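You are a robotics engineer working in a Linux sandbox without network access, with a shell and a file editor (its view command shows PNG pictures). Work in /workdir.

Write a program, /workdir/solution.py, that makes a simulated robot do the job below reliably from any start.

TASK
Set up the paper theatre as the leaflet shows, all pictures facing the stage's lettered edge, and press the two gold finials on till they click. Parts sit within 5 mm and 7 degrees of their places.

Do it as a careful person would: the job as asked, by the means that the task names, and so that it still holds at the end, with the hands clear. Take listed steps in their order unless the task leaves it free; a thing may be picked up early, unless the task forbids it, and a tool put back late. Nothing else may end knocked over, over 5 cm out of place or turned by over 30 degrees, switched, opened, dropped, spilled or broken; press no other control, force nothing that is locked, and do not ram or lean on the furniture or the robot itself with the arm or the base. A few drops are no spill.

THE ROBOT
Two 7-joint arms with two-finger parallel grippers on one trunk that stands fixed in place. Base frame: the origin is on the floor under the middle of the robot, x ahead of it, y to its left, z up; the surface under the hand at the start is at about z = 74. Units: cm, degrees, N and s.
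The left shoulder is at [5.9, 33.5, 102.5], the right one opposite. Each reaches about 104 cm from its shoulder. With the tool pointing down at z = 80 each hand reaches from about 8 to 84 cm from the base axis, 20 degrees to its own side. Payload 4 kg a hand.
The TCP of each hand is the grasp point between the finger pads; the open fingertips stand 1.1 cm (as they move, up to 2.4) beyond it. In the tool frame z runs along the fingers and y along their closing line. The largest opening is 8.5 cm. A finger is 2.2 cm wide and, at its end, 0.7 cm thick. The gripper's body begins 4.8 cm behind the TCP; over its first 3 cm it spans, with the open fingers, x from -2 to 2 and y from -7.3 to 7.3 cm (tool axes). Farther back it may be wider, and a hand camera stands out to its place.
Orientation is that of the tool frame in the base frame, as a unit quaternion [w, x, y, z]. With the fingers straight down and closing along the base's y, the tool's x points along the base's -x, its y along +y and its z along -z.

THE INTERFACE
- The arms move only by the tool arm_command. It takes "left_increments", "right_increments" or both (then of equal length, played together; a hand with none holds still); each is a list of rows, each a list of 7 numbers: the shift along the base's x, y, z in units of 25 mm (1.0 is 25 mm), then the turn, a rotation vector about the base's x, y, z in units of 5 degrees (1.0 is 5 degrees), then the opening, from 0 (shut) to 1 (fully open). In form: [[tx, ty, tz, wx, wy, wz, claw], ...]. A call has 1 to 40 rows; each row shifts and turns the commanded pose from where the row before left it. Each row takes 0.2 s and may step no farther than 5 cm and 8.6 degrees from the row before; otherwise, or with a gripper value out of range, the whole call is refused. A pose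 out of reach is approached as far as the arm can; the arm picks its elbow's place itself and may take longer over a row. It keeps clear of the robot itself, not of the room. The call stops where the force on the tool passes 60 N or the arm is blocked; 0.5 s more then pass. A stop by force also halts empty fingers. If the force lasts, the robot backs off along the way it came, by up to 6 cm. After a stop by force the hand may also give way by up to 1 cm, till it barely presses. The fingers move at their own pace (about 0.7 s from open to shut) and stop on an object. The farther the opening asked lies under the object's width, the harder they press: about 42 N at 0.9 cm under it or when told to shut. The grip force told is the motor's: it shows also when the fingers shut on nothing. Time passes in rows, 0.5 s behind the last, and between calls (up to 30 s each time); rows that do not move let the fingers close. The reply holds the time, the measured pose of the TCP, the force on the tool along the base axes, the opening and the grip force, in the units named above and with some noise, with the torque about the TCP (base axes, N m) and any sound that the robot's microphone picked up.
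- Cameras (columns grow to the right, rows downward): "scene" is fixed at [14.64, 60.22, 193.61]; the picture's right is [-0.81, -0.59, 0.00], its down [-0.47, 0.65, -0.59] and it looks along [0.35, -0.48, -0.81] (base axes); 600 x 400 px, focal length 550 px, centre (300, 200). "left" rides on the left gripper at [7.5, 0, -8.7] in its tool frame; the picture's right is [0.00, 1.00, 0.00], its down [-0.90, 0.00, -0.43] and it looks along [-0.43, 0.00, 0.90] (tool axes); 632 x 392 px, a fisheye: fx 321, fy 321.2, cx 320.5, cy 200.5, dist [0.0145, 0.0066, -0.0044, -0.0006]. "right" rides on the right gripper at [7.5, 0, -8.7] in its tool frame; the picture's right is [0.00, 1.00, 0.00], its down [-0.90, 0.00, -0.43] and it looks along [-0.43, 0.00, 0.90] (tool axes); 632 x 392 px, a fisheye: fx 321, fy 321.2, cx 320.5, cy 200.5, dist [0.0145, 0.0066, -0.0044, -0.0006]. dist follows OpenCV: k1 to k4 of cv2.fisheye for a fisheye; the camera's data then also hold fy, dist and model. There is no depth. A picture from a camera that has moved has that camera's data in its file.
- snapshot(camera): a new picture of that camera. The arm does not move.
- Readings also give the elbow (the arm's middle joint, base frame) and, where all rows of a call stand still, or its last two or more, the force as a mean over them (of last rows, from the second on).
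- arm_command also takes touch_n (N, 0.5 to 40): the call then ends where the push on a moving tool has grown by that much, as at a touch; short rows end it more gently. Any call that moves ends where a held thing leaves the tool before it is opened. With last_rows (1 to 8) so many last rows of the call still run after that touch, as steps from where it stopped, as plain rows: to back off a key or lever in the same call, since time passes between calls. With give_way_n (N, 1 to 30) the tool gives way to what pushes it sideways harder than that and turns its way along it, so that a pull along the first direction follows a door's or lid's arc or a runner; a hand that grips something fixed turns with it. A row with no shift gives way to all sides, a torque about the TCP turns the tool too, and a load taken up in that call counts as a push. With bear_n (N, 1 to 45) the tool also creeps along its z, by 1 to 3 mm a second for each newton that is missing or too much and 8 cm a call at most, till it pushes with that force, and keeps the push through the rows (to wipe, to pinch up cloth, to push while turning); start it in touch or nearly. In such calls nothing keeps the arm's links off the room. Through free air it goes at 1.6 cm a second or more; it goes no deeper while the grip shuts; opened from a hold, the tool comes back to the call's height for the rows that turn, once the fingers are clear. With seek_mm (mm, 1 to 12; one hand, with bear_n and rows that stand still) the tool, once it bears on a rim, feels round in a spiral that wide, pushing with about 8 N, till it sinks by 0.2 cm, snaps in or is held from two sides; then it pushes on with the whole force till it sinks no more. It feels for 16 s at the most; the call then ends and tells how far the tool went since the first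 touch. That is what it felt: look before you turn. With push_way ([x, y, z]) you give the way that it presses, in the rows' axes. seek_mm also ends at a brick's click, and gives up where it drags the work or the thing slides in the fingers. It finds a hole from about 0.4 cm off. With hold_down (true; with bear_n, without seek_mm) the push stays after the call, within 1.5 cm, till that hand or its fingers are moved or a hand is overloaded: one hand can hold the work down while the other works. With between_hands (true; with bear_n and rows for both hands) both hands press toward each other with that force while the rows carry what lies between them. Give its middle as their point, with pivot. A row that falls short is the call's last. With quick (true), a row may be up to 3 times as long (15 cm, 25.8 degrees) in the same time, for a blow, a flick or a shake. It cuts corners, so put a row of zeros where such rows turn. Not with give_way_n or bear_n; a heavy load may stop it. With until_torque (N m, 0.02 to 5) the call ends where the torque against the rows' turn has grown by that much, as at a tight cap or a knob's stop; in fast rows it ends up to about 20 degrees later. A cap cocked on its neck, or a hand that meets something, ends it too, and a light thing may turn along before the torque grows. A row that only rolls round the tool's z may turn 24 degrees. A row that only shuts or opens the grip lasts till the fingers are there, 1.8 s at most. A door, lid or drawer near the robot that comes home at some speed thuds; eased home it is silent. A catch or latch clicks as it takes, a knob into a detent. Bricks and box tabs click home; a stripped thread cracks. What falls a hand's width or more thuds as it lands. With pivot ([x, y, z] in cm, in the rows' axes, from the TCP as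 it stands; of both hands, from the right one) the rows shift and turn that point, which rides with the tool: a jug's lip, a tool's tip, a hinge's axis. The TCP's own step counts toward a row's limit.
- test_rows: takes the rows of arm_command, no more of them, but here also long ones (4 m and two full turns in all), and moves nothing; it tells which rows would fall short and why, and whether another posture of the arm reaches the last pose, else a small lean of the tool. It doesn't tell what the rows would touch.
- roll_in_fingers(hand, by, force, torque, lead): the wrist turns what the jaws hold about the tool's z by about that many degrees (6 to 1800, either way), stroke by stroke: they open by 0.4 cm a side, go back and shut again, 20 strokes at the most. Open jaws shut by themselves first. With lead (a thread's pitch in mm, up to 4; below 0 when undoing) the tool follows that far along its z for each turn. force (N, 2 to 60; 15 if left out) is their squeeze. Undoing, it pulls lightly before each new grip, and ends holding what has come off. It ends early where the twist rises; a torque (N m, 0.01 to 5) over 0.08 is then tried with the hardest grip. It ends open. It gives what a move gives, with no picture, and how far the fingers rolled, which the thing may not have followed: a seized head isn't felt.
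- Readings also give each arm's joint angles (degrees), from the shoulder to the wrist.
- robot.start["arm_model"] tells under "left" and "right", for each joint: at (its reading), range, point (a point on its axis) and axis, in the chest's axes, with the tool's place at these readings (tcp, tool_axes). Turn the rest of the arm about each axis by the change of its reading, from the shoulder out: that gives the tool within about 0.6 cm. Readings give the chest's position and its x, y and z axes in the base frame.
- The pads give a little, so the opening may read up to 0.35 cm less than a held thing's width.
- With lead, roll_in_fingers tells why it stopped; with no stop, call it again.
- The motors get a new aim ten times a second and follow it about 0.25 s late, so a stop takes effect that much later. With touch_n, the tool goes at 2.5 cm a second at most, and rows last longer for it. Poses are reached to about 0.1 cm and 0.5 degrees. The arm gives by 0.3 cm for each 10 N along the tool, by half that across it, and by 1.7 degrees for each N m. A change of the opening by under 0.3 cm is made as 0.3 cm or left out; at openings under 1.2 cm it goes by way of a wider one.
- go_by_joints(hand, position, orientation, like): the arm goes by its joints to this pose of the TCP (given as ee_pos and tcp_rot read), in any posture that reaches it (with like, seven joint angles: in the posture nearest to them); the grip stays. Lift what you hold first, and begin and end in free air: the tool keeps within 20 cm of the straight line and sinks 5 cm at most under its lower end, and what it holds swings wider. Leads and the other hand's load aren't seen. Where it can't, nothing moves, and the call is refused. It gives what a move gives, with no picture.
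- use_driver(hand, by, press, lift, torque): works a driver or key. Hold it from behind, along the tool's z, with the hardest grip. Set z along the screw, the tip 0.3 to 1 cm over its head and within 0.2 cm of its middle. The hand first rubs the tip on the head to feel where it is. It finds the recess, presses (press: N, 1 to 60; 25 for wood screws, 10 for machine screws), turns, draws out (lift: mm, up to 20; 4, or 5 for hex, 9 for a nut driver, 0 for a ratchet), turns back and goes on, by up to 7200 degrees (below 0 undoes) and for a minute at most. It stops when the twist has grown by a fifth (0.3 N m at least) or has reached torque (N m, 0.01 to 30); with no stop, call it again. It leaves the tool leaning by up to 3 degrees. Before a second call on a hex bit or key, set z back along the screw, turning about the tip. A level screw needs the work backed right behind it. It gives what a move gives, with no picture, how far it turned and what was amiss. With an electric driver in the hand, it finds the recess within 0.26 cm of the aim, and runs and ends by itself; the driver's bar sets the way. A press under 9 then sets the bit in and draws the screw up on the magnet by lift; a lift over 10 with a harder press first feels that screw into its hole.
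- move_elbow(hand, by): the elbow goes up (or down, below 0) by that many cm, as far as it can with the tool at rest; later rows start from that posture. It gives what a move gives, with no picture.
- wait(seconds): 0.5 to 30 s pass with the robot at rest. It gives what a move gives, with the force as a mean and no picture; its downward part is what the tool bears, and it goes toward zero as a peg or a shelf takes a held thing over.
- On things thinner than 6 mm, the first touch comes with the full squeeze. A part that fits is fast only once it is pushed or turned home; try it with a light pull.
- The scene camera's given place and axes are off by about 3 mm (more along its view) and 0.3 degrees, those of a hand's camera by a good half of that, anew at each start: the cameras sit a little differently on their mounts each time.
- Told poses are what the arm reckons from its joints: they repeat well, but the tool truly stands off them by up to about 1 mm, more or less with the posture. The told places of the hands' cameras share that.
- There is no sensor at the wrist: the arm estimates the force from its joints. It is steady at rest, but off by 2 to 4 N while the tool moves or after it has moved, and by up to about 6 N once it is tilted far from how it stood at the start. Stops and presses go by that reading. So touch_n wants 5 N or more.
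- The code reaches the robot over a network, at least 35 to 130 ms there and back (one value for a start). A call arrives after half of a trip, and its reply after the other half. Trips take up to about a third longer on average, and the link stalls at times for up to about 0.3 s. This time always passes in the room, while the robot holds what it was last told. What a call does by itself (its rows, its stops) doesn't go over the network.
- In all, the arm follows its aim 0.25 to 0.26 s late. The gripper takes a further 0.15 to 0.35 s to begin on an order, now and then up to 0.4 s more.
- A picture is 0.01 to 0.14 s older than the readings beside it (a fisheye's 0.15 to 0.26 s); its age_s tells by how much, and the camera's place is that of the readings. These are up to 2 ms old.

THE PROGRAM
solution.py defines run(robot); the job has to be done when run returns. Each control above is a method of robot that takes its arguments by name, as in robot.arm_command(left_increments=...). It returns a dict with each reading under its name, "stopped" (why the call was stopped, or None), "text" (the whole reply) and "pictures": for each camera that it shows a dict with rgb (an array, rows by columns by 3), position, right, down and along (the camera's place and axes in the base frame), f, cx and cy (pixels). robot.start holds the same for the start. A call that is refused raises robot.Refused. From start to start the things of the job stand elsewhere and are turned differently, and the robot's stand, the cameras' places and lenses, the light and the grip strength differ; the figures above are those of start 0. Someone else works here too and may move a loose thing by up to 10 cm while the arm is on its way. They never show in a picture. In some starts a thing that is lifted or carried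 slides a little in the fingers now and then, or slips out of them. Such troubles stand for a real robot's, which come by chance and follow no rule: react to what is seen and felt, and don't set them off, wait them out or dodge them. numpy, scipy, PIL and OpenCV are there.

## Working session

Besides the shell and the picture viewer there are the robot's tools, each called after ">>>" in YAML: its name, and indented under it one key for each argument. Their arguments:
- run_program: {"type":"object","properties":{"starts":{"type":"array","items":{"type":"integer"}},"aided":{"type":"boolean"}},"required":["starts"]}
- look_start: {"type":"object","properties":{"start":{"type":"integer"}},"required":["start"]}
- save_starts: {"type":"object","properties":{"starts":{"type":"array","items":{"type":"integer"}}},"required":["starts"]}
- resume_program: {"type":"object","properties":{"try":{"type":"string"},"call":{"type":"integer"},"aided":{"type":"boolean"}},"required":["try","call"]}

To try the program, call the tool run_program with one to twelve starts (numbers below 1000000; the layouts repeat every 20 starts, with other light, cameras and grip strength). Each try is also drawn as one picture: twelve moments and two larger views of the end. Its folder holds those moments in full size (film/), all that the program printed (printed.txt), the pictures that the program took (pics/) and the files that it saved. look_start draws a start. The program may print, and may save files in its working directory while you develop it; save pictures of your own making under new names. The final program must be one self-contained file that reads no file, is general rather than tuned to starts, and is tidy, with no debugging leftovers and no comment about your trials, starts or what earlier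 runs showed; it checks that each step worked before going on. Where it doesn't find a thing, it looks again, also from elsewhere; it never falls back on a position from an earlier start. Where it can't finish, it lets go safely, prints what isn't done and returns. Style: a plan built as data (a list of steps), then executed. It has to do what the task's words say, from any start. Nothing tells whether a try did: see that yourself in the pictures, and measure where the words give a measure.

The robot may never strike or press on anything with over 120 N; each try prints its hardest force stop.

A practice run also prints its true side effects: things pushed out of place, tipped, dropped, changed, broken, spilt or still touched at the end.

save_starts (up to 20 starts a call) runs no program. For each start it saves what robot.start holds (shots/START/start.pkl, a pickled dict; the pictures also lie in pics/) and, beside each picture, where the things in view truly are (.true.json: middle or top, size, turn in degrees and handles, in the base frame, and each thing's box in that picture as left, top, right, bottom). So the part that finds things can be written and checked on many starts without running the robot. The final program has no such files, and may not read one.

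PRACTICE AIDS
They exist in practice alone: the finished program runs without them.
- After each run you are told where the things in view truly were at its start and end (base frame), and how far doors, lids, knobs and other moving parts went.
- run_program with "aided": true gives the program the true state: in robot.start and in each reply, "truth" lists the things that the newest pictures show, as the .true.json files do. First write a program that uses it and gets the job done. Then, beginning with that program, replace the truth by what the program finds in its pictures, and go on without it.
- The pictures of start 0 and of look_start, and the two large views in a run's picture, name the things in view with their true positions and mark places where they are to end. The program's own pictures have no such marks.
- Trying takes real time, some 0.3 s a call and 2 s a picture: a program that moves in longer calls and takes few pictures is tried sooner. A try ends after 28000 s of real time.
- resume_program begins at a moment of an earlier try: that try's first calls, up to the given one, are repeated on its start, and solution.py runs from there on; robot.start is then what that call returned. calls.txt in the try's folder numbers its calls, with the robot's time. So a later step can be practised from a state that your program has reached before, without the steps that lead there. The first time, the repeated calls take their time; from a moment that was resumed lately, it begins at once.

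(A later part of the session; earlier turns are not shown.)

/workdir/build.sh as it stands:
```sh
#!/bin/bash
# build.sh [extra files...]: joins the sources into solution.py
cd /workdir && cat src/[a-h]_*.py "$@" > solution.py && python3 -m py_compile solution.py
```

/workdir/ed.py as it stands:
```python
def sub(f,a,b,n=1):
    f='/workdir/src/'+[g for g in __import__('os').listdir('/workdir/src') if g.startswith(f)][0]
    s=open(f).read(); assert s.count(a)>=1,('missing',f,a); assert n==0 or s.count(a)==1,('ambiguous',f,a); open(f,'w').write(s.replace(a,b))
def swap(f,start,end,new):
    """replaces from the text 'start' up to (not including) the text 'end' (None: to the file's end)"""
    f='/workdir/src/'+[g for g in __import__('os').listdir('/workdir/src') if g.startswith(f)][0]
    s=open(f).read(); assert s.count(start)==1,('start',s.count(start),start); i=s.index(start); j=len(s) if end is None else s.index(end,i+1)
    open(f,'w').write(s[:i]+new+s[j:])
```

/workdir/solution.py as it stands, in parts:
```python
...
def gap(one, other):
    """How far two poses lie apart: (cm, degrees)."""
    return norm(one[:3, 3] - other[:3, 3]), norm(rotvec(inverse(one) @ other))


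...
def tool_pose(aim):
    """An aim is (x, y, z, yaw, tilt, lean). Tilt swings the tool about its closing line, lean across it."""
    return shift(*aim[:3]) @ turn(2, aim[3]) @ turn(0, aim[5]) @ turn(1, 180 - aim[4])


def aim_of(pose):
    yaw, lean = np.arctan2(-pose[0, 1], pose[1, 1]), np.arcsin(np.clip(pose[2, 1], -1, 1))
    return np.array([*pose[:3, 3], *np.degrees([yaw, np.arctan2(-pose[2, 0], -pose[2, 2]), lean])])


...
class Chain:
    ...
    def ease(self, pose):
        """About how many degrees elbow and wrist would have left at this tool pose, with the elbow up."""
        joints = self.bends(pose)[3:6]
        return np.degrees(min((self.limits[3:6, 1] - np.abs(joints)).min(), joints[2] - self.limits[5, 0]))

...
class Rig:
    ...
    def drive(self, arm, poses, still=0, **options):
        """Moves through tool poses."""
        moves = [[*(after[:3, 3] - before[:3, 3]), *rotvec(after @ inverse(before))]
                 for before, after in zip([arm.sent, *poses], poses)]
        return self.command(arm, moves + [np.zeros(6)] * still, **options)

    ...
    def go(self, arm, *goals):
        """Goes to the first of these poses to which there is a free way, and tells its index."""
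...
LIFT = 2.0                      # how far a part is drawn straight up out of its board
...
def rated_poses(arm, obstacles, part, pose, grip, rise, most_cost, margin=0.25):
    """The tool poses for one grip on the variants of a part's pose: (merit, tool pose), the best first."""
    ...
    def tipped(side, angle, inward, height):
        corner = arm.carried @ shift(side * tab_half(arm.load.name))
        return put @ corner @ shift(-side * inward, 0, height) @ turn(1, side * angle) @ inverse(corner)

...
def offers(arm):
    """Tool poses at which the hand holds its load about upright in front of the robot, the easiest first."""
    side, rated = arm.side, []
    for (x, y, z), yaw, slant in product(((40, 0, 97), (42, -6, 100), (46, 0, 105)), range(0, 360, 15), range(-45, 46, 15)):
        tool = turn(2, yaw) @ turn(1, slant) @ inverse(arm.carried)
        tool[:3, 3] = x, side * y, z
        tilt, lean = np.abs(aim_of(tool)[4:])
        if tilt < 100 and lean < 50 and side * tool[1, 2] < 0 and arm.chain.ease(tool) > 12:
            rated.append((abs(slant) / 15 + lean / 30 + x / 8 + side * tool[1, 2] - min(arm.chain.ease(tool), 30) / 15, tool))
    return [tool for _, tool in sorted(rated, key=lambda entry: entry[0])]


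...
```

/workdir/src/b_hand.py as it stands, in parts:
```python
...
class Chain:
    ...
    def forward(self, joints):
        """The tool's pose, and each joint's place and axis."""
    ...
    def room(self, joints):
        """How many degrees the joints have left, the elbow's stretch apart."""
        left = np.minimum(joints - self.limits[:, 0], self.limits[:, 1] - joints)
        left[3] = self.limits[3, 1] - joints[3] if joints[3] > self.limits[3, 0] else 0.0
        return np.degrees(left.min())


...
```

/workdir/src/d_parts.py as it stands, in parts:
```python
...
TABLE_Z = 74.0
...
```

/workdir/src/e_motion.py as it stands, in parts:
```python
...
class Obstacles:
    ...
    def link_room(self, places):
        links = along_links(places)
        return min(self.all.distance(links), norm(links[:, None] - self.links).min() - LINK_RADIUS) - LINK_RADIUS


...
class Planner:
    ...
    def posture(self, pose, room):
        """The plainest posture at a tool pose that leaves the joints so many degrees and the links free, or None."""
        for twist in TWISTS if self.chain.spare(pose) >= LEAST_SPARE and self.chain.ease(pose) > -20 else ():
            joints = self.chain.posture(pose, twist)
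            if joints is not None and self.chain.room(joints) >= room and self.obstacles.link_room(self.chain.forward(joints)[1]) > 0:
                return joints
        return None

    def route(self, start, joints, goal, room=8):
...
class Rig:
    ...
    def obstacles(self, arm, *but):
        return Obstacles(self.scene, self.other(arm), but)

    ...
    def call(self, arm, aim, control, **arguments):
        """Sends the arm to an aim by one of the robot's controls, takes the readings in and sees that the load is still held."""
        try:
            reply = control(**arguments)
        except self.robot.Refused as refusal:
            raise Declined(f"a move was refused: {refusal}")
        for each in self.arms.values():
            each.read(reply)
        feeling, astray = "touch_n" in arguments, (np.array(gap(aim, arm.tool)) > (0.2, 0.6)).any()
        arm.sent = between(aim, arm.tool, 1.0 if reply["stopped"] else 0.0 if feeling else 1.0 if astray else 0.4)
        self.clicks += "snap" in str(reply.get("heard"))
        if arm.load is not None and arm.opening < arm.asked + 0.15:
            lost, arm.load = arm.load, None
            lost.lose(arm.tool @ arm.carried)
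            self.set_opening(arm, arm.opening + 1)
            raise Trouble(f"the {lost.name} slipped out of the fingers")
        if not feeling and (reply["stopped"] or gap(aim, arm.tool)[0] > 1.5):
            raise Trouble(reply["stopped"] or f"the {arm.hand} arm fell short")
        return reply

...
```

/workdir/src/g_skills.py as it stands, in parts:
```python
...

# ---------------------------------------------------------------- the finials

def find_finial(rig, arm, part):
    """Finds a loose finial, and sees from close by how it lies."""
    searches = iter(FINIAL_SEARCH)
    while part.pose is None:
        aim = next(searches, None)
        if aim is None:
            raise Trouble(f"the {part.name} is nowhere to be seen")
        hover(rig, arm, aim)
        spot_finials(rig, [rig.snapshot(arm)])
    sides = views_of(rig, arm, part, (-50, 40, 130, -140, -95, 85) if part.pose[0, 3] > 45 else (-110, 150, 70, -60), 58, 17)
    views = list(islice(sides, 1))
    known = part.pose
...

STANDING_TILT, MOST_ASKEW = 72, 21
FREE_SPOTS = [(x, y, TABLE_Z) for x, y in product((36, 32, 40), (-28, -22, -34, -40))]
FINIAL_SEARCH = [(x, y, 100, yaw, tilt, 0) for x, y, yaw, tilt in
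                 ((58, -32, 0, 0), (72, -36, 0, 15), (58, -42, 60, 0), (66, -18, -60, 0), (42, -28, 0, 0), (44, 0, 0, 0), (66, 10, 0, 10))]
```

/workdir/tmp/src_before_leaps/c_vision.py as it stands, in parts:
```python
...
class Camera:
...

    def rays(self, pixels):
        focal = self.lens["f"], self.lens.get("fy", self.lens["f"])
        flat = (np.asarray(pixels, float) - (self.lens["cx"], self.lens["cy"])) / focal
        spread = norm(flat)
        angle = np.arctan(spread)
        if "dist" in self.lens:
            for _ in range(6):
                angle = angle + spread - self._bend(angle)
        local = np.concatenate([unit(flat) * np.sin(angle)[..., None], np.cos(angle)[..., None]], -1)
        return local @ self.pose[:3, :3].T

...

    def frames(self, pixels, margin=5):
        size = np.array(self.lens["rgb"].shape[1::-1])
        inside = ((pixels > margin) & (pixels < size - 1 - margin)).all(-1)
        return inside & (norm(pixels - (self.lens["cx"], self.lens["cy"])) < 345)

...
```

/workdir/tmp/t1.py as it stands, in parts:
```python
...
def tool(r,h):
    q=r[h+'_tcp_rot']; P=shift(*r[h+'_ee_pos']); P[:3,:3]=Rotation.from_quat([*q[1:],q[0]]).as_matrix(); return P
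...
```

```bash
cd /workdir && cp -r src tmp/src_after_031 && grep -n "\.rays(" src/*.py *.py tmp/*.py | grep -v "^solution" | head; cat ed.py; cat > tmp/e.py <<'E'
from ed import *
swap('c','    def rays(self, pixels):','    def frames(self, pixels, margin=5):','')
sub('e','''            joints = self.chain.posture(pose, twist)
            if joints is not None and self.chain.room(joints) >= room and self.obstacles.link_room(self.chain.forward(joints)[1]) > 0:
                return joints
''','''            joints = self.chain.posture(pose, twist)
            if (joints is not None and self.chain.room(joints) >= room
                    and self.obstacles.link_room(self.chain.forward(joints)[1]) > 0):
                return joints
''')
sub('e','''"""Sends the arm to an aim by one of the robot's controls, takes the readings in and sees that the load is still held."""''',
 '''"""Sends the arm to an aim by a control of the robot, takes the readings in and sees that the load is still held."""''')
sub('g','''

STANDING_TILT, MOST_ASKEW = 72, 21
FREE_SPOTS = [(x, y, TABLE_Z) for x, y in product((36, 32, 40), (-28, -22, -34, -40))]
FINIAL_SEARCH = [(x, y, 100, yaw, tilt, 0) for x, y, yaw, tilt in
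                 ((58, -32, 0, 0), (72, -36, 0, 15), (58, -42, 60, 0), (66, -18, -60, 0), (42, -28, 0, 0), (44, 0, 0, 0), (66, 10, 0, 10))]
''','')
sub('g','''# ---------------------------------------------------------------- the finials

''','''# ---------------------------------------------------------------- the finials

STANDING_TILT = 72              # how far the tool may tilt to stand a finial up on the table
MOST_ASKEW = 21                 # how far off plumb a finial may be let go and still right itself

# Spots in front of the robot that are tried for setting a thing down, and aims from which the table is searched.
FREE_SPOTS = [(x, y, TABLE_Z) for x, y in product((36, 32, 40), (-28, -22, -34, -40))]
FINIAL_SEARCH = [(x, y, 100, yaw, tilt, 0) for x, y, yaw, tilt in
                 ((58, -32, 0, 0), (72, -36, 0, 15), (58, -42, 60, 0), (66, -18, -60, 0),
                  (42, -28, 0, 0), (44, 0, 0, 0), (66, 10, 0, 10))]


''')
E
PYTHONPATH=$PYTHONPATH:/workdir python3 tmp/e.py; ./build.sh; tail -5 src/g_skills.py | cat -A | cut -c1-80; awk 'length>125{print FILENAME":"FNR": "$0}' src/[a-h]_*.py
```

```text
src/c_vision.py:58:        rays = self.rays(pixels)
def sub(f,a,b,n=1):
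    f='/workdir/src/'+[g for g in __import__('os').listdir('/workdir/src') if g.startswith(f)][0]
    s=open(f).read(); assert s.count(a)>=1,('missing',f,a); assert n==0 or s.count(a)==1,('ambiguous',f,a); open(f,'w').write(s.replace(a,b))
def swap(f,start,end,new):
    """replaces from the text 'start' up to (not including) the text 'end' (None: to the file's end)"""
    f='/workdir/src/'+[g for g in __import__('os').listdir('/workdir/src') if g.startswith(f)][0]
    s=open(f).read(); assert s.count(start)==1,('start',s.count(start),start); i=s.index(start); j=len(s) if end is None else s.index(end,i+1)
    open(f,'w').write(s[:i]+new+s[j:])
    if rig.clicks == part.clicks_before:$
        confirm(rig, arm, part)$
        press_on_top(rig, arm, part)$
    if rig.clicks == part.clicks_before:$
        raise Trouble(f"the {name} hasn't clicked")$
src/f_looking.py:180:     rig.go(arm, *(tool_pose(np.add(aim, (0, 0, rise, arm.side * spin, 0, 0))) for spin, rise in product((0, 25, -40), (0, 6))))
src/g_skills.py:34:             for grip, merit in part.grips for rating, take in rated_poses(arm, obstacles, part, part.pose, grip, LIFT, 7)[:3]]
src/g_skills.py:65:     split = max((index + 1 for index, step in enumerate(hold.way) if isinstance(step, Leap) or gap(step, hold.take)[0] > 3.5),
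src/g_skills.py:164:     rig.drive(arm, [tipped(side, *station) for start, end in pairwise(stations) for station in np.linspace(start, end, 6)[1:]],
src/g_skills.py:258:     """The ways to take a part however it lies: best so that it can go to its place, else so that the other hand can take it."""
src/g_skills.py:297:             rated.append((abs(slant) / 15 + lean / 30 + x / 8 + side * tool[1, 2] - min(arm.chain.ease(tool), 30) / 15, tool))
```

```bash
cd /workdir && cat > tmp/e.py <<'E'
from ed import *
sub('f','''    rig.go(arm, *(tool_pose(np.add(aim, (0, 0, rise, arm.side * spin, 0, 0))) for spin, rise in product((0, 25, -40), (0, 6))))
''','''    rig.go(arm, *(tool_pose(np.add(aim, (0, 0, rise, arm.side * spin, 0, 0)))
                  for spin, rise in product((0, 25, -40), (0, 6))))
''')
sub('g','''            for grip, merit in part.grips for rating, take in rated_poses(arm, obstacles, part, part.pose, grip, LIFT, 7)[:3]]
''','''            for grip, merit in part.grips
            for rating, take in rated_poses(arm, obstacles, part, part.pose, grip, LIFT, 7)[:3]]
''')
sub('g','''    split = max((index + 1 for index, step in enumerate(hold.way) if isinstance(step, Leap) or gap(step, hold.take)[0] > 3.5),
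                default=0)
''','''    split = max((index + 1 for index, step in enumerate(hold.way)
                 if isinstance(step, Leap) or gap(step, hold.take)[0] > 3.5), default=0)
''')
sub('g','''    rig.drive(arm, [tipped(side, *station) for start, end in pairwise(stations) for station in np.linspace(start, end, 6)[1:]],
              touch_n=12)
''','''    way = [tipped(side, *station) for start, end in pairwise(stations) for station in np.linspace(start, end, 6)[1:]]
    rig.drive(arm, way, touch_n=12)
''')
sub('g','''"""The ways to take a part however it lies: best so that it can go to its place, else so that the other hand can take it."""''',
'''"""The ways to take a part however it lies: best so that it can go to its place, else so that it can be handed over."""''')
sub('g','''        tilt, lean = np.abs(aim_of(tool)[4:])
        if tilt < 100 and lean < 50 and side * tool[1, 2] < 0 and arm.chain.ease(tool) > 12:
            rated.append((abs(slant) / 15 + lean / 30 + x / 8 + side * tool[1, 2] - min(arm.chain.ease(tool), 30) / 15, tool))
''','''        (tilt, lean), ease = np.abs(aim_of(tool)[4:]), arm.chain.ease(tool)
        if tilt < 100 and lean < 50 and side * tool[1, 2] < 0 and ease > 12:
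            rated.append((abs(slant) / 15 + lean / 30 + x / 8 + side * tool[1, 2] - min(ease, 30) / 15, tool))
''')
E
PYTHONPATH=$PYTHONPATH:/workdir python3 tmp/e.py; ./build.sh; awk 'length>125{print FILENAME":"FNR": "$0}' src/[a-h]_*.py; grep -n -i "trial\|run 0\|start [0-9]\|debug\|truth\|open(" solution.py | head; python3 -c "import solution; print('ok')"
```

```text
517:            trial = pose_at(values)
518:            return np.concatenate([softened(misses(mark, trial), scale) * mark.weights
540:            trial, _, cameras = unpack(values)
541:            return np.concatenate([softened(misses(mark, trial, camera), max(0.8, 6 * span)) * mark.weights
ok
```

>>> run_program:
  starts: [160,161,162,163,164,165,166,167,168,169]
  aided: false

```text
start 160: the program ran to its end; ended at 1298 s after 630 calls; force stops 0; side effects: none; picture: runs/032_start160/film.png
truly, at the start (base frame, cm): theatre stage middle [62.5, -2.3, 75.5], turned 176.0 degrees; sky backdrop cut-out middle [72.8, 27.1, 82.6], turned -86.0 degrees; apple tree cut-out middle [73.6, -29.8, 80.7], turned -109.0 degrees; cottage cut-out middle [65.3, 20.0, 79.5], turned -86.0 degrees; fir tree cut-out middle [64.5, 30.9, 80.8], turned -86.0 degrees; pink flower cut-out middle [65.8, -27.0, 78.9], turned -109.0 degrees; sunflower cut-out middle [57.6, 28.9, 78.9], turned -86.0 degrees; tulip cut-out middle [58.4, 18.4, 78.8], turned -86.0 degrees; toadstool cut-out middle [51.2, 21.4, 77.2], turned -86.0 degrees; snail cut-out middle [57.8, -24.2, 77.1], turned -109.0 degrees; theatre post middle [72.2, -38.8, 83.9], turned -109.0 degrees; theatre post middle [65.6, -36.5, 83.9], turned -109.0 degrees; theatre arch middle [59.7, -42.7, 79.1], turned 161.0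 degrees; gold finial middle [78.1, -31.7, 76.6], turned -38.0 degrees; gold finial middle [66.3, -52.6, 75.2], turned -74.0 degrees; slotted scenery board middle [61.8, 26.2, 74.8], turned -86.0 degrees
truly, at the end (base frame, cm): theatre stage middle [62.5, -2.3, 75.5], turned 176.0 degrees; sky backdrop cut-out middle [62.0, -10.4, 84.0], turned 176.0 degrees; apple tree cut-out middle [69.4, -7.3, 82.1], turned 176.0 degrees; cottage cut-out middle [62.2, -6.6, 80.9], turned 176.0 degrees; fir tree cut-out middle [55.1, -5.9, 82.2], turned 176.0 degrees; pink flower cut-out middle [69.3, -2.6, 80.3], turned 177.0 degrees; sunflower cut-out middle [55.7, -2.0, 80.3], turned 176.0 degrees; tulip cut-out middle [62.5, -2.2, 80.2], turned 177.0 degrees; toadstool cut-out middle [58.6, 2.6, 78.6], turned 177.0 degrees; snail cut-out middle [66.9, 2.1, 78.5], turned 177.0 degrees; theatre post middle [75.4, 4.8, 84.3], turned -21.0 degrees; theatre post middle [50.5, 6.3, 84.3], turned -21.0 degrees; theatre arch middle [63.0, 5.6, 93.9], turned 177.0 degrees; gold finial middle [75.5, 4.8, 93.9], turned -119.0 degrees; gold finial middle [50.5, 6.4, 93.9], turned 117.0 degrees; arch parts board middle [62.5, -34.8, 75.4], turned -109.0 degrees
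The theatre is set up.

start 161: the program ran to its end; ended at 1059 s after 511 calls; force stops 0; side effects: none; picture: runs/032_start161/film.png
truly, at the start (base frame, cm): theatre stage middle [61.8, 0.5, 75.5], turned 12.0 degrees; sky backdrop cut-out middle [73.6, 32.2, 82.6], turned -97.0 degrees; apple tree cut-out middle [70.7, -27.5, 80.7], turned -87.0 degrees; cottage cut-out middle [64.9, 26.7, 79.5], turned -97.0 degrees; fir tree cut-out middle [66.2, 37.7, 80.8], turned -97.0 degrees; pink flower cut-out middle [62.4, -28.0, 78.9], turned -87.0 degrees; sunflower cut-out middle [59.1, 37.0, 78.9], turned -97.0 degrees; tulip cut-out middle [57.8, 26.6, 78.8], turned -97.0 degrees; toadstool cut-out middle [51.3, 30.9, 77.2], turned -97.0 degrees; snail cut-out middle [53.9, -28.5, 77.1], turned -87.0 degrees; theatre post middle [72.9, -36.4, 83.9], turned -87.0 degrees; theatre post middle [65.9, -36.8, 83.9], turned -87.0 degrees; theatre arch middle [62.8, -44.8, 79.1], turned -177.0 degrees; gold finial middle [50.8, -26.4, 76.6], turned -16.0 degrees; gold finial middle [71.8, -18.7, 75.0], turned 7.0 degrees; arch parts board middle [62.4, -36.5, 75.4], turned -87.0 degrees
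truly, at the end (base frame, cm): theatre stage middle [61.8, 0.5, 75.5], turned 12.0 degrees; sky backdrop cut-out middle [60.2, 8.5, 84.0], turned 12.0 degrees; apple tree cut-out middle [53.9, 3.6, 82.1], turned 12.0 degrees; cottage cut-out middle [60.9, 4.7, 80.9], turned 12.0 degrees; fir tree cut-out middle [68.1, 6.2, 82.2], turned 11.0 degrees; pink flower cut-out middle [55.2, -0.9, 80.3], turned 11.0 degrees; sunflower cut-out middle [68.5, 1.8, 80.3], turned 11.0 degrees; tulip cut-out middle [61.9, 0.4, 80.2], turned 12.0 degrees; toadstool cut-out middle [66.9, -3.2, 78.6], turned 12.0 degrees; snail cut-out middle [58.7, -4.9, 78.5], turned 12.0 degrees; theatre post middle [51.2, -9.7, 84.3], turned -67.0 degrees; theatre post middle [75.7, -4.7, 84.3], turned -148.0 degrees; theatre arch middle [63.5, -7.2, 93.9], turned 12.0 degrees; gold finial middle [51.2, -9.7, 93.9], turned 180.0 degrees; gold finial middle [75.6, -4.7, 93.9], turned -177.0 degrees; arch parts board middle [62.4, -36.5, 75.4], turned -87.0 degrees
Trouble: the fir tree slipped out of the fingers.
The theatre is set up.

start 162: the program ran to its end; ended at 888 s after 430 calls; force stops 0; side effects: none; picture: runs/032_start162/film.png
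truly, at the start (base frame, cm): theatre stage middle [62.3, -3.3, 75.5], turned 13.0 degrees; sky backdrop cut-out middle [74.0, 28.2, 82.6], turned -83.0 degrees; apple tree cut-out middle [70.1, -27.0, 80.7], turned -91.0 degrees; cottage cut-out middle [66.8, 20.8, 79.5], turned -83.0 degrees; fir tree cut-out middle [65.5, 31.7, 80.8], turned -83.0 degrees; pink flower cut-out middle [61.8, -26.9, 78.9], turned -91.0 degrees; sunflower cut-out middle [58.7, 29.4, 78.9], turned -83.0 degrees; tulip cut-out middle [60.0, 19.0, 78.8], turned -83.0 degrees; toadstool cut-out middle [52.6, 21.6, 77.2], turned -83.0 degrees; snail cut-out middle [53.3, -26.8, 77.1], turned -91.0 degrees; theatre post middle [71.6, -36.1, 83.9], turned -91.0 degrees; theatre post middle [64.6, -36.0, 83.9], turned -91.0 degrees; theatre arch middle [61.0, -43.7, 79.1], turned 179.0 degrees; gold finial middle [49.8, -37.2, 76.6], turned 46.0 degrees; gold finial middle [65.1, -24.6, 76.6], turned -16.0 degrees; slotted scenery board middle [63.0, 26.9, 74.8], turned -83.0 degrees
truly, at the end (base frame, cm): theatre stage middle [62.3, -3.3, 75.5], turned 13.0 degrees; sky backdrop cut-out middle [60.5, 4.6, 84.0], turned 13.0 degrees; apple tree cut-out middle [54.2, -0.5, 82.1], turned 13.0 degrees; cottage cut-out middle [61.4, 0.9, 80.9], turned 13.0 degrees; fir tree cut-out middle [68.4, 2.6, 82.2], turned 13.0 degrees; pink flower cut-out middle [55.7, -5.0, 80.3], turned 14.0 degrees; sunflower cut-out middle [69.0, -1.9, 80.3], turned 13.0 degrees; tulip cut-out middle [62.4, -3.4, 80.2], turned 14.0 degrees; toadstool cut-out middle [67.6, -6.8, 78.6], turned 13.0 degrees; snail cut-out middle [59.3, -8.8, 78.5], turned 14.0 degrees; theatre post middle [52.0, -13.9,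 84.3], turned -22.0 degrees; theatre post middle [76.3, -8.1, 84.3], turned -88.0 degrees; theatre arch middle [64.2, -11.0, 93.9], turned 13.0 degrees; gold finial middle [76.3, -8.0, 93.9], turned -125.0 degrees; gold finial middle [52.0, -13.9, 93.9], turned -154.0 degrees; arch parts board middle [61.1, -35.4, 75.4], turned -91.0 degrees
The theatre is set up.

start 163: the program ran to its end; ended at 1059 s after 536 calls; force stops 0; side effects: none; picture: runs/032_start163/film.png
truly, at the start (base frame, cm): theatre stage middle [56.0, -0.8, 75.5], turned -153.0 degrees; sky backdrop cut-out middle [75.1, 31.9, 82.6], turned -88.0 degrees; apple tree cut-out middle [74.1, -24.0, 80.7], turned -90.0 degrees; cottage cut-out middle [67.4, 25.1, 79.5], turned -88.0 degrees; fir tree cut-out middle [67.0, 36.1, 80.8], turned -88.0 degrees; pink flower cut-out middle [65.8, -24.0, 78.9], turned -90.0 degrees; sunflower cut-out middle [60.0, 34.4, 78.9], turned -88.0 degrees; tulip cut-out middle [60.4, 23.9, 78.8], turned -88.0 degrees; toadstool cut-out middle [53.3, 27.2, 77.2], turned -88.0 degrees; snail cut-out middle [57.3, -24.0, 77.1], turned -90.0 degrees; theatre post middle [75.8, -33.0, 83.9], turned -90.0 degrees; theatre post middle [68.8, -33.0, 83.9], turned -90.0 degrees; theatre arch middle [65.3, -40.8, 79.1], turned -180.0 degrees; gold finial middle [50.9, -22.1, 76.6], turned 152.0 degrees; gold finial middle [57.0, -34.9, 76.6], turned 64.0 degrees; slotted scenery board middle [64.1, 31.6, 74.8], turned -88.0 degrees
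truly, at the end (base frame, cm): theatre stage middle [56.0, -0.8, 75.5], turned -153.0 degrees; sky backdrop cut-out middle [59.9, -8.4, 84.0], turned -153.0 degrees; apple tree cut-out middle [64.4, -1.6, 82.1], turned -153.0 degrees; cottage cut-out middle [58.0, -4.7, 80.9], turned -153.0 degrees; fir tree cut-out middle [51.6, -8.0, 82.2], turned -153.0 degrees; pink flower cut-out middle [62.0, 2.3, 80.3], turned -153.0 degrees; sunflower cut-out middle [50.0, -4.0, 80.3], turned -153.0 degrees; tulip cut-out middle [56.0, -0.7, 80.2], turned -153.0 degrees; toadstool cut-out middle [50.2, 1.4, 78.6], turned -153.0 degrees; snail cut-out middle [57.6, 5.3, 78.5], turned -153.0 degrees; theatre post middle [63.6, 11.9, 84.3], turned -72.0 degrees; theatre post middle [41.3, 0.5, 84.3], turned -7.0 degrees; theatre arch middle [52.4, 6.2, 93.9], turned -153.0 degrees; gold finial middle [41.3, 0.5, 93.9], turned -163.0 degrees; gold finial middle [63.6, 11.9, 93.9], turned -100.0 degrees; slotted scenery board middle [64.2, 31.6, 74.8], turned -88.0 degrees
Trouble: the second finial hasn't clicked.
Trouble: the second finial hasn't clicked.
Trouble: the second finial hasn't clicked.
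The theatre is set up.

start 164: the program ran to its end; ended at 1115 s after 484 calls; force stops 0; side effects: none; picture: runs/032_start164/film.png
truly, at the start (base frame, cm): theatre stage middle [62.8, 3.2, 75.5], turned 162.0 degrees; sky backdrop cut-out middle [75.4, 35.9, 82.6], turned -90.0 degrees; apple tree cut-out middle [66.4, -21.7, 80.7], turned -100.0 degrees; cottage cut-out middle [67.4, 29.4, 79.5], turned -90.0 degrees; fir tree cut-out middle [67.4, 40.4, 80.8], turned -90.0 degrees; pink flower cut-out middle [58.2, -20.2, 78.9], turned -100.0 degrees; sunflower cut-out middle [60.4, 38.9, 78.9], turned -90.0 degrees; tulip cut-out middle [60.4, 28.4, 78.8], turned -90.0 degrees; toadstool cut-out middle [53.4, 32.0, 77.2], turned -90.0 degrees; snail cut-out middle [49.8, -18.7, 77.1], turned -100.0 degrees; theatre post middle [66.4, -30.8, 83.9], turned -100.0 degrees; theatre post middle [59.6, -29.6, 83.9], turned -100.0 degrees; theatre arch middle [54.7, -36.6, 79.1], turned 170.0 degrees; gold finial middle [52.1, -39.6, 76.6], turned 147.0 degrees; gold finial middle [62.0, -22.3, 76.6], turned 7.0 degrees; arch parts board middle [56.2, -28.5, 75.4], turned -100.0 degrees
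truly, at the end (base frame, cm): theatre stage middle [62.8, 3.2, 75.5], turned 162.0 degrees; sky backdrop cut-out middle [60.2, -4.6, 84.0], turned 162.0 degrees; apple tree cut-out middle [68.2, -3.2, 82.1], turned 162.0 degrees; cottage cut-out middle [61.4, -1.0, 80.9], turned 162.0 degrees; fir tree cut-out middle [54.5, 1.3, 82.2], turned 162.0 degrees; pink flower cut-out middle [69.2, 1.1, 80.3], turned 162.0 degrees; sunflower cut-out middle [56.2, 5.2, 80.3], turned 162.0 degrees; tulip cut-out middle [62.7, 3.2, 80.2], turned 162.0 degrees; toadstool cut-out middle [60.2, 8.9, 78.6], turned 162.0 degrees; snail cut-out middle [68.2, 6.3, 78.5], turned 162.0 degrees; theatre post middle [77.1, 6.7, 84.3], turned -19.0 degrees; theatre post middle [53.4, 14.5, 84.3], turned -15.0 degrees; theatre arch middle [65.3, 10.6, 93.9], turned 162.0 degrees; gold finial middle [77.1, 6.7, 93.9], turned -157.0 degrees; gold finial middle [53.4, 14.5, 93.9], turned 149.0 degrees; arch parts board middle [56.2, -28.5, 75.4], turned -100.0 degrees
Trouble: the right hand finds no grip for the arch.
Trouble: the right arm fell short.
Trouble: the second finial has moved.
Trouble: the second finial isn't where it was seen.
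The theatre is set up.

start 165: the program ran to its end; ended at 919 s after 465 calls; force stops 0; side effects: none; picture: runs/032_start165/film.png
truly, at the start (base frame, cm): theatre stage middle [55.3, -0.9, 75.5], turned 18.0 degrees; sky backdrop cut-out middle [74.5, 30.7, 82.6], turned -90.0 degrees; apple tree cut-out middle [74.6, -25.8, 80.7], turned -93.0 degrees; cottage cut-out middle [66.5, 24.2, 79.5], turned -90.0 degrees; fir tree cut-out middle [66.5, 35.2, 80.8], turned -90.0 degrees; pink flower cut-out middle [66.3, -25.3, 78.9], turned -93.0 degrees; sunflower cut-out middle [59.5, 33.6, 78.9], turned -90.0 degrees; tulip cut-out middle [59.6, 23.1, 78.8], turned -90.0 degrees; toadstool cut-out middle [52.5, 26.6, 77.2], turned -90.0 degrees; snail cut-out middle [57.8, -24.9, 77.1], turned -93.0 degrees; theatre post middle [75.8, -34.9, 83.9], turned -93.0 degrees; theatre post middle [68.8, -34.5, 83.9], turned -93.0 degrees; theatre arch middle [64.9, -42.1, 79.1], turned 177.0 degrees; gold finial middle [71.5, -28.1, 76.6], turned -44.0 degrees; gold finial middle [61.4, -34.9, 76.6], turned -135.0 degrees; slotted scenery board middle [63.5, 30.7, 74.8], turned -90.0 degrees
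truly, at the end (base frame, cm): theatre stage middle [55.3, -0.9, 75.5], turned 18.0 degrees; sky backdrop cut-out middle [52.9, 6.9, 84.0], turned 18.0 degrees; apple tree cut-out middle [47.0, 1.3, 82.1], turned 18.0 degrees; cottage cut-out middle [54.0, 3.5, 80.9], turned 18.0 degrees; fir tree cut-out middle [60.9, 5.4, 82.2], turned 18.0 degrees; pink flower cut-out middle [48.8, -3.0, 80.3], turned 17.0 degrees; sunflower cut-out middle [61.8, 1.1, 80.3], turned 18.0 degrees; tulip cut-out middle [55.3, -0.9, 80.2], turned 18.0 degrees; toadstool cut-out middle [60.6, -4.1, 78.6], turned 18.0 degrees; snail cut-out middle [52.7, -6.6, 78.5], turned 18.0 degrees; theatre post middle [45.7, -12.2, 84.3], turned -44.0 degrees; theatre post middle [69.6, -4.6, 84.3], turned -61.0 degrees; theatre arch middle [57.7, -8.5, 93.9], turned 18.0 degrees; gold finial middle [45.7, -12.2, 93.9], turned -14.0 degrees; gold finial middle [69.6, -4.6, 93.9], turned -112.0 degrees; slotted scenery board middle [63.6, 30.6, 74.8], turned -90.0 degrees
The theatre is set up.

start 166: the program ran to its end; ended at 881 s after 423 calls; force stops 0; side effects: none; picture: runs/032_start166/film.png
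truly, at the start (base frame, cm): theatre stage middle [59.3, -0.3, 75.5], turned 95.0 degrees; sky backdrop cut-out middle [78.9, 34.3, 82.6], turned -91.0 degrees; apple tree cut-out middle [72.7, -25.3, 80.7], turned -91.0 degrees; cottage cut-out middle [70.8, 27.9, 79.5], turned -91.0 degrees; fir tree cut-out middle [71.0, 38.9, 80.8], turned -91.0 degrees; pink flower cut-out middle [64.3, -25.2, 78.9], turned -91.0 degrees; sunflower cut-out middle [64.0, 37.5, 78.9], turned -91.0 degrees; tulip cut-out middle [63.8, 27.0, 78.8], turned -91.0 degrees; toadstool cut-out middle [56.9, 30.6, 77.2], turned -91.0 degrees; snail cut-out middle [55.8, -25.2, 77.1], turned -91.0 degrees; theatre post middle [74.3, -34.3, 83.9], turned -91.0 degrees; theatre post middle [67.3, -34.3, 83.9], turned -91.0 degrees; theatre arch middle [63.7, -42.1, 79.1], turned 179.0 degrees; gold finial middle [59.2, -21.1, 76.6], turned -159.0 degrees; gold finial middle [66.1, -46.4, 76.6], turned -143.0 degrees; slotted scenery board middle [67.9, 34.4, 74.8], turned -91.0 degrees
truly, at the end (base frame, cm): theatre stage middle [59.3, -0.3, 75.5], turned 95.0 degrees; sky backdrop cut-out middle [51.1, -1.0, 84.0], turned 95.0 degrees; apple tree cut-out middle [55.3, -7.9, 82.1], turned 95.0 degrees; cottage cut-out middle [54.9, -0.7, 80.9], turned 95.0 degrees; fir tree cut-out middle [54.1, 6.5, 82.2], turned 95.0 degrees; pink flower cut-out middle [59.9, -7.1, 80.3], turned 95.0 degrees; sunflower cut-out middle [58.5, 6.5, 80.3], turned 95.0 degrees; tulip cut-out middle [59.5, -0.3, 80.2], turned 95.0 degrees; toadstool cut-out middle [63.5, 4.3, 78.6], turned 95.0 degrees; snail cut-out middle [64.3, -4.1, 78.5], turned 95.0 degrees; theatre post middle [68.2, -12.1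, 84.3], turned -64.0 degrees; theatre post middle [65.9, 12.9, 84.3], turned -124.0 degrees; theatre arch middle [67.1, 0.4, 93.9], turned 95.0 degrees; gold finial middle [65.9, 12.9, 93.9], turned -149.0 degrees; gold finial middle [68.2, -12.1, 93.9], turned -75.0 degrees; arch parts board middle [63.8, -33.8, 75.4], turned -91.0 degrees
Trouble: the second finial isn't where it was seen.
The theatre is set up.

start 167: the program ran to its end; ended at 1041 s after 527 calls; force stops 0; side effects: none; picture: runs/032_start167/film.png
truly, at the start (base frame, cm): theatre stage middle [63.3, -2.0, 75.5], turned -97.0 degrees; sky backdrop cut-out middle [71.5, 32.8, 82.6], turned -89.0 degrees; apple tree cut-out middle [74.1, -24.0, 80.7], turned -90.0 degrees; cottage cut-out middle [63.6, 26.2, 79.5], turned -89.0 degrees; fir tree cut-out middle [63.5, 37.2, 80.8], turned -89.0 degrees; pink flower cut-out middle [65.8, -24.0, 78.9], turned -90.0 degrees; sunflower cut-out middle [56.5, 35.6, 78.9], turned -89.0 degrees; tulip cut-out middle [56.6, 25.1, 78.8], turned -89.0 degrees; toadstool cut-out middle [49.6, 28.6, 77.2], turned -89.0 degrees; snail cut-out middle [57.3, -24.0, 77.1], turned -90.0 degrees; theatre post middle [75.8, -33.0, 83.9], turned -90.0 degrees; theatre post middle [68.8, -33.0, 83.9], turned -90.0 degrees; theatre arch middle [65.3, -40.8, 79.1], turned 180.0 degrees; gold finial middle [74.4, -46.6, 75.2], turned -117.0 degrees; gold finial middle [52.8, -26.4, 76.6], turned 129.0 degrees; slotted scenery board middle [60.5, 32.7, 74.8], turned -89.0 degrees
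truly, at the end (base frame, cm): theatre stage middle [63.3, -2.0, 75.5], turned -97.0 degrees; sky backdrop cut-out middle [71.8, -3.1, 84.0], turned -97.0 degrees; apple tree cut-out middle [68.8, 4.6, 82.1], turned -97.0 degrees; cottage cut-out middle [67.6, -2.5, 80.9], turned -97.0 degrees; fir tree cut-out middle [67.0, -9.6, 82.2], turned -97.0 degrees; pink flower cut-out middle [64.1, 4.8, 80.3], turned -97.0 degrees; sunflower cut-out middle [62.6, -8.7, 80.3], turned -97.0 degrees; tulip cut-out middle [63.3, -1.9, 80.2], turned -97.0 degrees; toadstool cut-out middle [58.2, -5.6, 78.6], turned -97.0 degrees; snail cut-out middle [59.2, 2.8, 78.5], turned -97.0 degrees; theatre post middle [57.1, 11.4, 84.3], turned -36.0 degrees; theatre post middle [54.0, -13.4, 84.3], turned -77.0 degrees; theatre arch middle [55.6, -1.0, 93.9], turned -97.0 degrees; gold finial middle [57.1, 11.4, 93.9], turned -158.0 degrees; gold finial middle [54.0, -13.4, 93.9], turned 114.0 degrees; slotted scenery board middle [60.4, 32.7, 74.8], turned -90.0 degrees
Trouble: the sunflower slipped out of the fingers.
Trouble: the second finial isn't where it was seen.
The theatre is set up.

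start 168: the program ran to its end; ended at 1137 s after 548 calls; force stops 0; side effects: none; picture: runs/032_start168/film.png
truly, at the start (base frame, cm): theatre stage middle [62.4, -1.9, 75.5], turned -12.0 degrees; sky backdrop cut-out middle [76.1, 33.2, 82.6], turned -91.0 degrees; apple tree cut-out middle [71.6, -26.6, 80.7], turned -94.0 degrees; cottage cut-out middle [68.0, 26.8, 79.5], turned -91.0 degrees; fir tree cut-out middle [68.2, 37.8, 80.8], turned -91.0 degrees; pink flower cut-out middle [63.3, -25.9, 78.9], turned -94.0 degrees; sunflower cut-out middle [61.2, 36.5, 78.9], turned -91.0 degrees; tulip cut-out middle [61.0, 26.0, 78.8], turned -91.0 degrees; toadstool cut-out middle [54.0, 29.6, 77.2], turned -91.0 degrees; snail cut-out middle [54.8, -25.3, 77.1], turned -94.0 degrees; theatre post middle [72.5, -35.7, 83.9], turned -94.0 degrees; theatre post middle [65.6, -35.2, 83.9], turned -94.0 degrees; theatre arch middle [61.5, -42.7, 79.1], turned 176.0 degrees; gold finial middle [49.6, -46.5, 76.7], turned -117.0 degrees; gold finial middle [59.5, -18.5, 75.3], turned 98.0 degrees; arch parts board middle [62.1, -34.4, 75.4], turned -94.0 degrees
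truly, at the end (base frame, cm): theatre stage middle [62.4, -1.9, 75.5], turned -12.0 degrees; sky backdrop cut-out middle [64.0, 6.1, 84.0], turned -12.0 degrees; apple tree cut-out middle [56.3, 4.1, 82.1], turned -12.0 degrees; cottage cut-out middle [63.3, 2.4, 80.9], turned -12.0 degrees; fir tree cut-out middle [70.3, 1.2, 82.2], turned -12.0 degrees; pink flower cut-out middle [55.7, -0.6, 80.3], turned -12.0 degrees; sunflower cut-out middle [69.0, -3.5, 80.3], turned -12.0 degrees; tulip cut-out middle [62.4, -1.8, 80.2], turned -12.0 degrees; toadstool cut-out middle [65.5, -7.3, 78.6], turned -12.0 degrees; snail cut-out middle [57.3, -5.6, 78.5], turned -12.0 degrees; theatre post middle [48.5, -7.0, 84.3], turned -17.0 degrees; theatre post middle [73.0, -12.2, 84.3], turned -32.0 degrees; theatre arch middle [60.8, -9.6, 93.9], turned -12.0 degrees; gold finial middle [48.5, -7.0, 93.9], turned -77.0 degrees; gold finial middle [73.0, -12.1, 93.9], turned 42.0 degrees; arch parts board middle [62.2, -34.4, 75.4], turned -95.0 degrees
Trouble: the sunflower slipped out of the fingers.
Trouble: the arch slipped out of the fingers.
The theatre is set up.

start 169: the program ran to its end; ended at 992 s after 465 calls; force stops 0; side effects: none; picture: runs/032_start169/film.png
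truly, at the start (base frame, cm): theatre stage middle [59.5, -2.1, 75.5], turned 28.0 degrees; sky backdrop cut-out middle [72.4, 33.5, 82.6], turned -84.0 degrees; apple tree cut-out middle [73.0, -26.4, 80.7], turned -88.0 degrees; cottage cut-out middle [65.1, 26.1, 79.5], turned -84.0 degrees; fir tree cut-out middle [63.9, 37.1, 80.8], turned -84.0 degrees; pink flower cut-out middle [64.6, -26.7, 78.9], turned -88.0 degrees; sunflower cut-out middle [57.1, 34.8, 78.9], turned -84.0 degrees; tulip cut-out middle [58.3, 24.4, 78.8], turned -84.0 degrees; toadstool cut-out middle [50.9, 27.1, 77.2], turned -84.0 degrees; snail cut-out middle [56.1, -26.9, 77.1], turned -88.0 degrees; theatre post middle [74.9, -35.4, 83.9], turned -88.0 degrees; theatre post middle [67.9, -35.6, 83.9], turned -88.0 degrees; theatre arch middle [64.6, -43.5, 79.1], turned -178.0 degrees; gold finial middle [70.5, -24.0, 76.6], turned -18.0 degrees; gold finial middle [49.6, -27.5, 76.6], turned -108.0 degrees; arch parts board middle [64.4, -35.2, 75.4], turned -88.0 degrees
truly, at the end (base frame, cm): theatre stage middle [59.5, -2.1, 75.5], turned 28.0 degrees; sky backdrop cut-out middle [55.7, 5.1, 84.0], turned 28.0 degrees; apple tree cut-out middle [51.1, -1.4, 82.1], turned 28.0 degrees; cottage cut-out middle [57.4, 1.8, 80.9], turned 28.0 degrees; fir tree cut-out middle [63.7, 5.3, 82.2], turned 28.0 degrees; pink flower cut-out middle [53.5, -5.4, 80.3], turned 28.0 degrees; sunflower cut-out middle [65.6, 1.0, 80.3], turned 28.0 degrees; tulip cut-out middle [59.5, -2.2, 80.2], turned 28.0 degrees; toadstool cut-out middle [65.4, -4.3, 78.6], turned 28.0 degrees; snail cut-out middle [58.0, -8.2, 78.5], turned 28.0 degrees; theatre post middle [52.1, -14.9, 84.3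], turned -93.0 degrees; theatre post middle [74.2, -3.3, 84.3], turned -94.0 degrees; theatre arch middle [63.2, -9.1, 93.9], turned 28.0 degrees; gold finial middle [52.1, -14.9, 93.9], turned -173.0 degrees; gold finial middle [74.2, -3.3, 93.9], turned -178.0 degrees; slotted scenery board middle [61.4, 32.3, 74.8], turned -84.0 degrees
The theatre is set up.
```

```bash
cd /workdir; ls runs/032_start163 runs/032_start163/film; cat runs/032_start163/printed.txt; head -c 600 runs/032_start163/calls.txt; cat truth.py; cat tmp/tr.py
```

```text
runs/032_start163:
calls.txt
film
film.png
pics
printed.txt
solution.py

runs/032_start163/film:
00_0s.png
01_36s.png
02_86s.png
03_124s.png
04_184s.png
05_261s.png
06_328s.png
07_460s.png
08_634s.png
09_789s.png
10_919s.png
11_1059s.png
Trouble: the second finial hasn't clicked.
Trouble: the second finial hasn't clicked.
Trouble: the second finial hasn't clicked.
The theatre is set up.
1 3.3 s go_by_joints
2 6.1 s go_by_joints
3 7.2 s wait
4 7.3 s snapshot
5 8.4 s wait
6 8.5 s snapshot
7 11.8 s snapshot
8 14.7 s arm_command
9 16.7 s arm_command
10 17.8 s wait
11 17.9 s snapshot
12 23.4 s go_by_joints
13 24.4 s wait
14 24.6 s snapshot
15 29.7 s go_by_joints
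16 30.8 s wait
17 30.9 s snapshot
18 36.5 s go_by_joints
19 37.6 s wait
20 37.7 s snapshot
21 51.5 s go_by_joints
22 54.3 s arm_command
23 55.4 s wait
24 55.5 s snapshot
25 60.9 s go_by_joints
26 62.0 s wait
27 62.1 s snapshot
28 67.2 s go_by_joints
29 68.3 s wait
30 68.4 s snapshot
31 74.0 s go_by_joints
32 75.1 s wait
33import json, numpy as np
def truth(i):
    th={}
    for c in ['scene','left','right']:
        for t in json.load(open(f'/workdir/shots/{i%20}/pics/000_{c}.true.json'))['things']:
            n=t['name'].replace(' cut-out','').replace('theatre ','').replace('gold ','')
            if t['centre'] not in [u['centre'] for u in th.get(n,[])]: th.setdefault(n,[]).append(t)
    return th
"""tr.py run name: where the thing truly was in the snapshots (changes only)"""
import sys,glob,pickle,numpy as np
run,name=sys.argv[1:3]; last=None
for f in sorted(glob.glob(f'/workdir/runs/{run}/s[0-9]*.pkl')):
    T=pickle.load(open(f,'rb'))['truth']; T=T if isinstance(T,list) else (T or {}).get('things',[])
    v=[(t['centre'],t['yaw'],t['tilt']) for t in T if name in t['name']]
    if v and (last is None or len(v)!=len(last) or any(np.abs(np.subtract(a[0],b[0])).max()>0.25 for a,b in zip(v,last))): print(f[-8:-4],v); last=v
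    elif v: print(f[-8:-4],end=' ')
```

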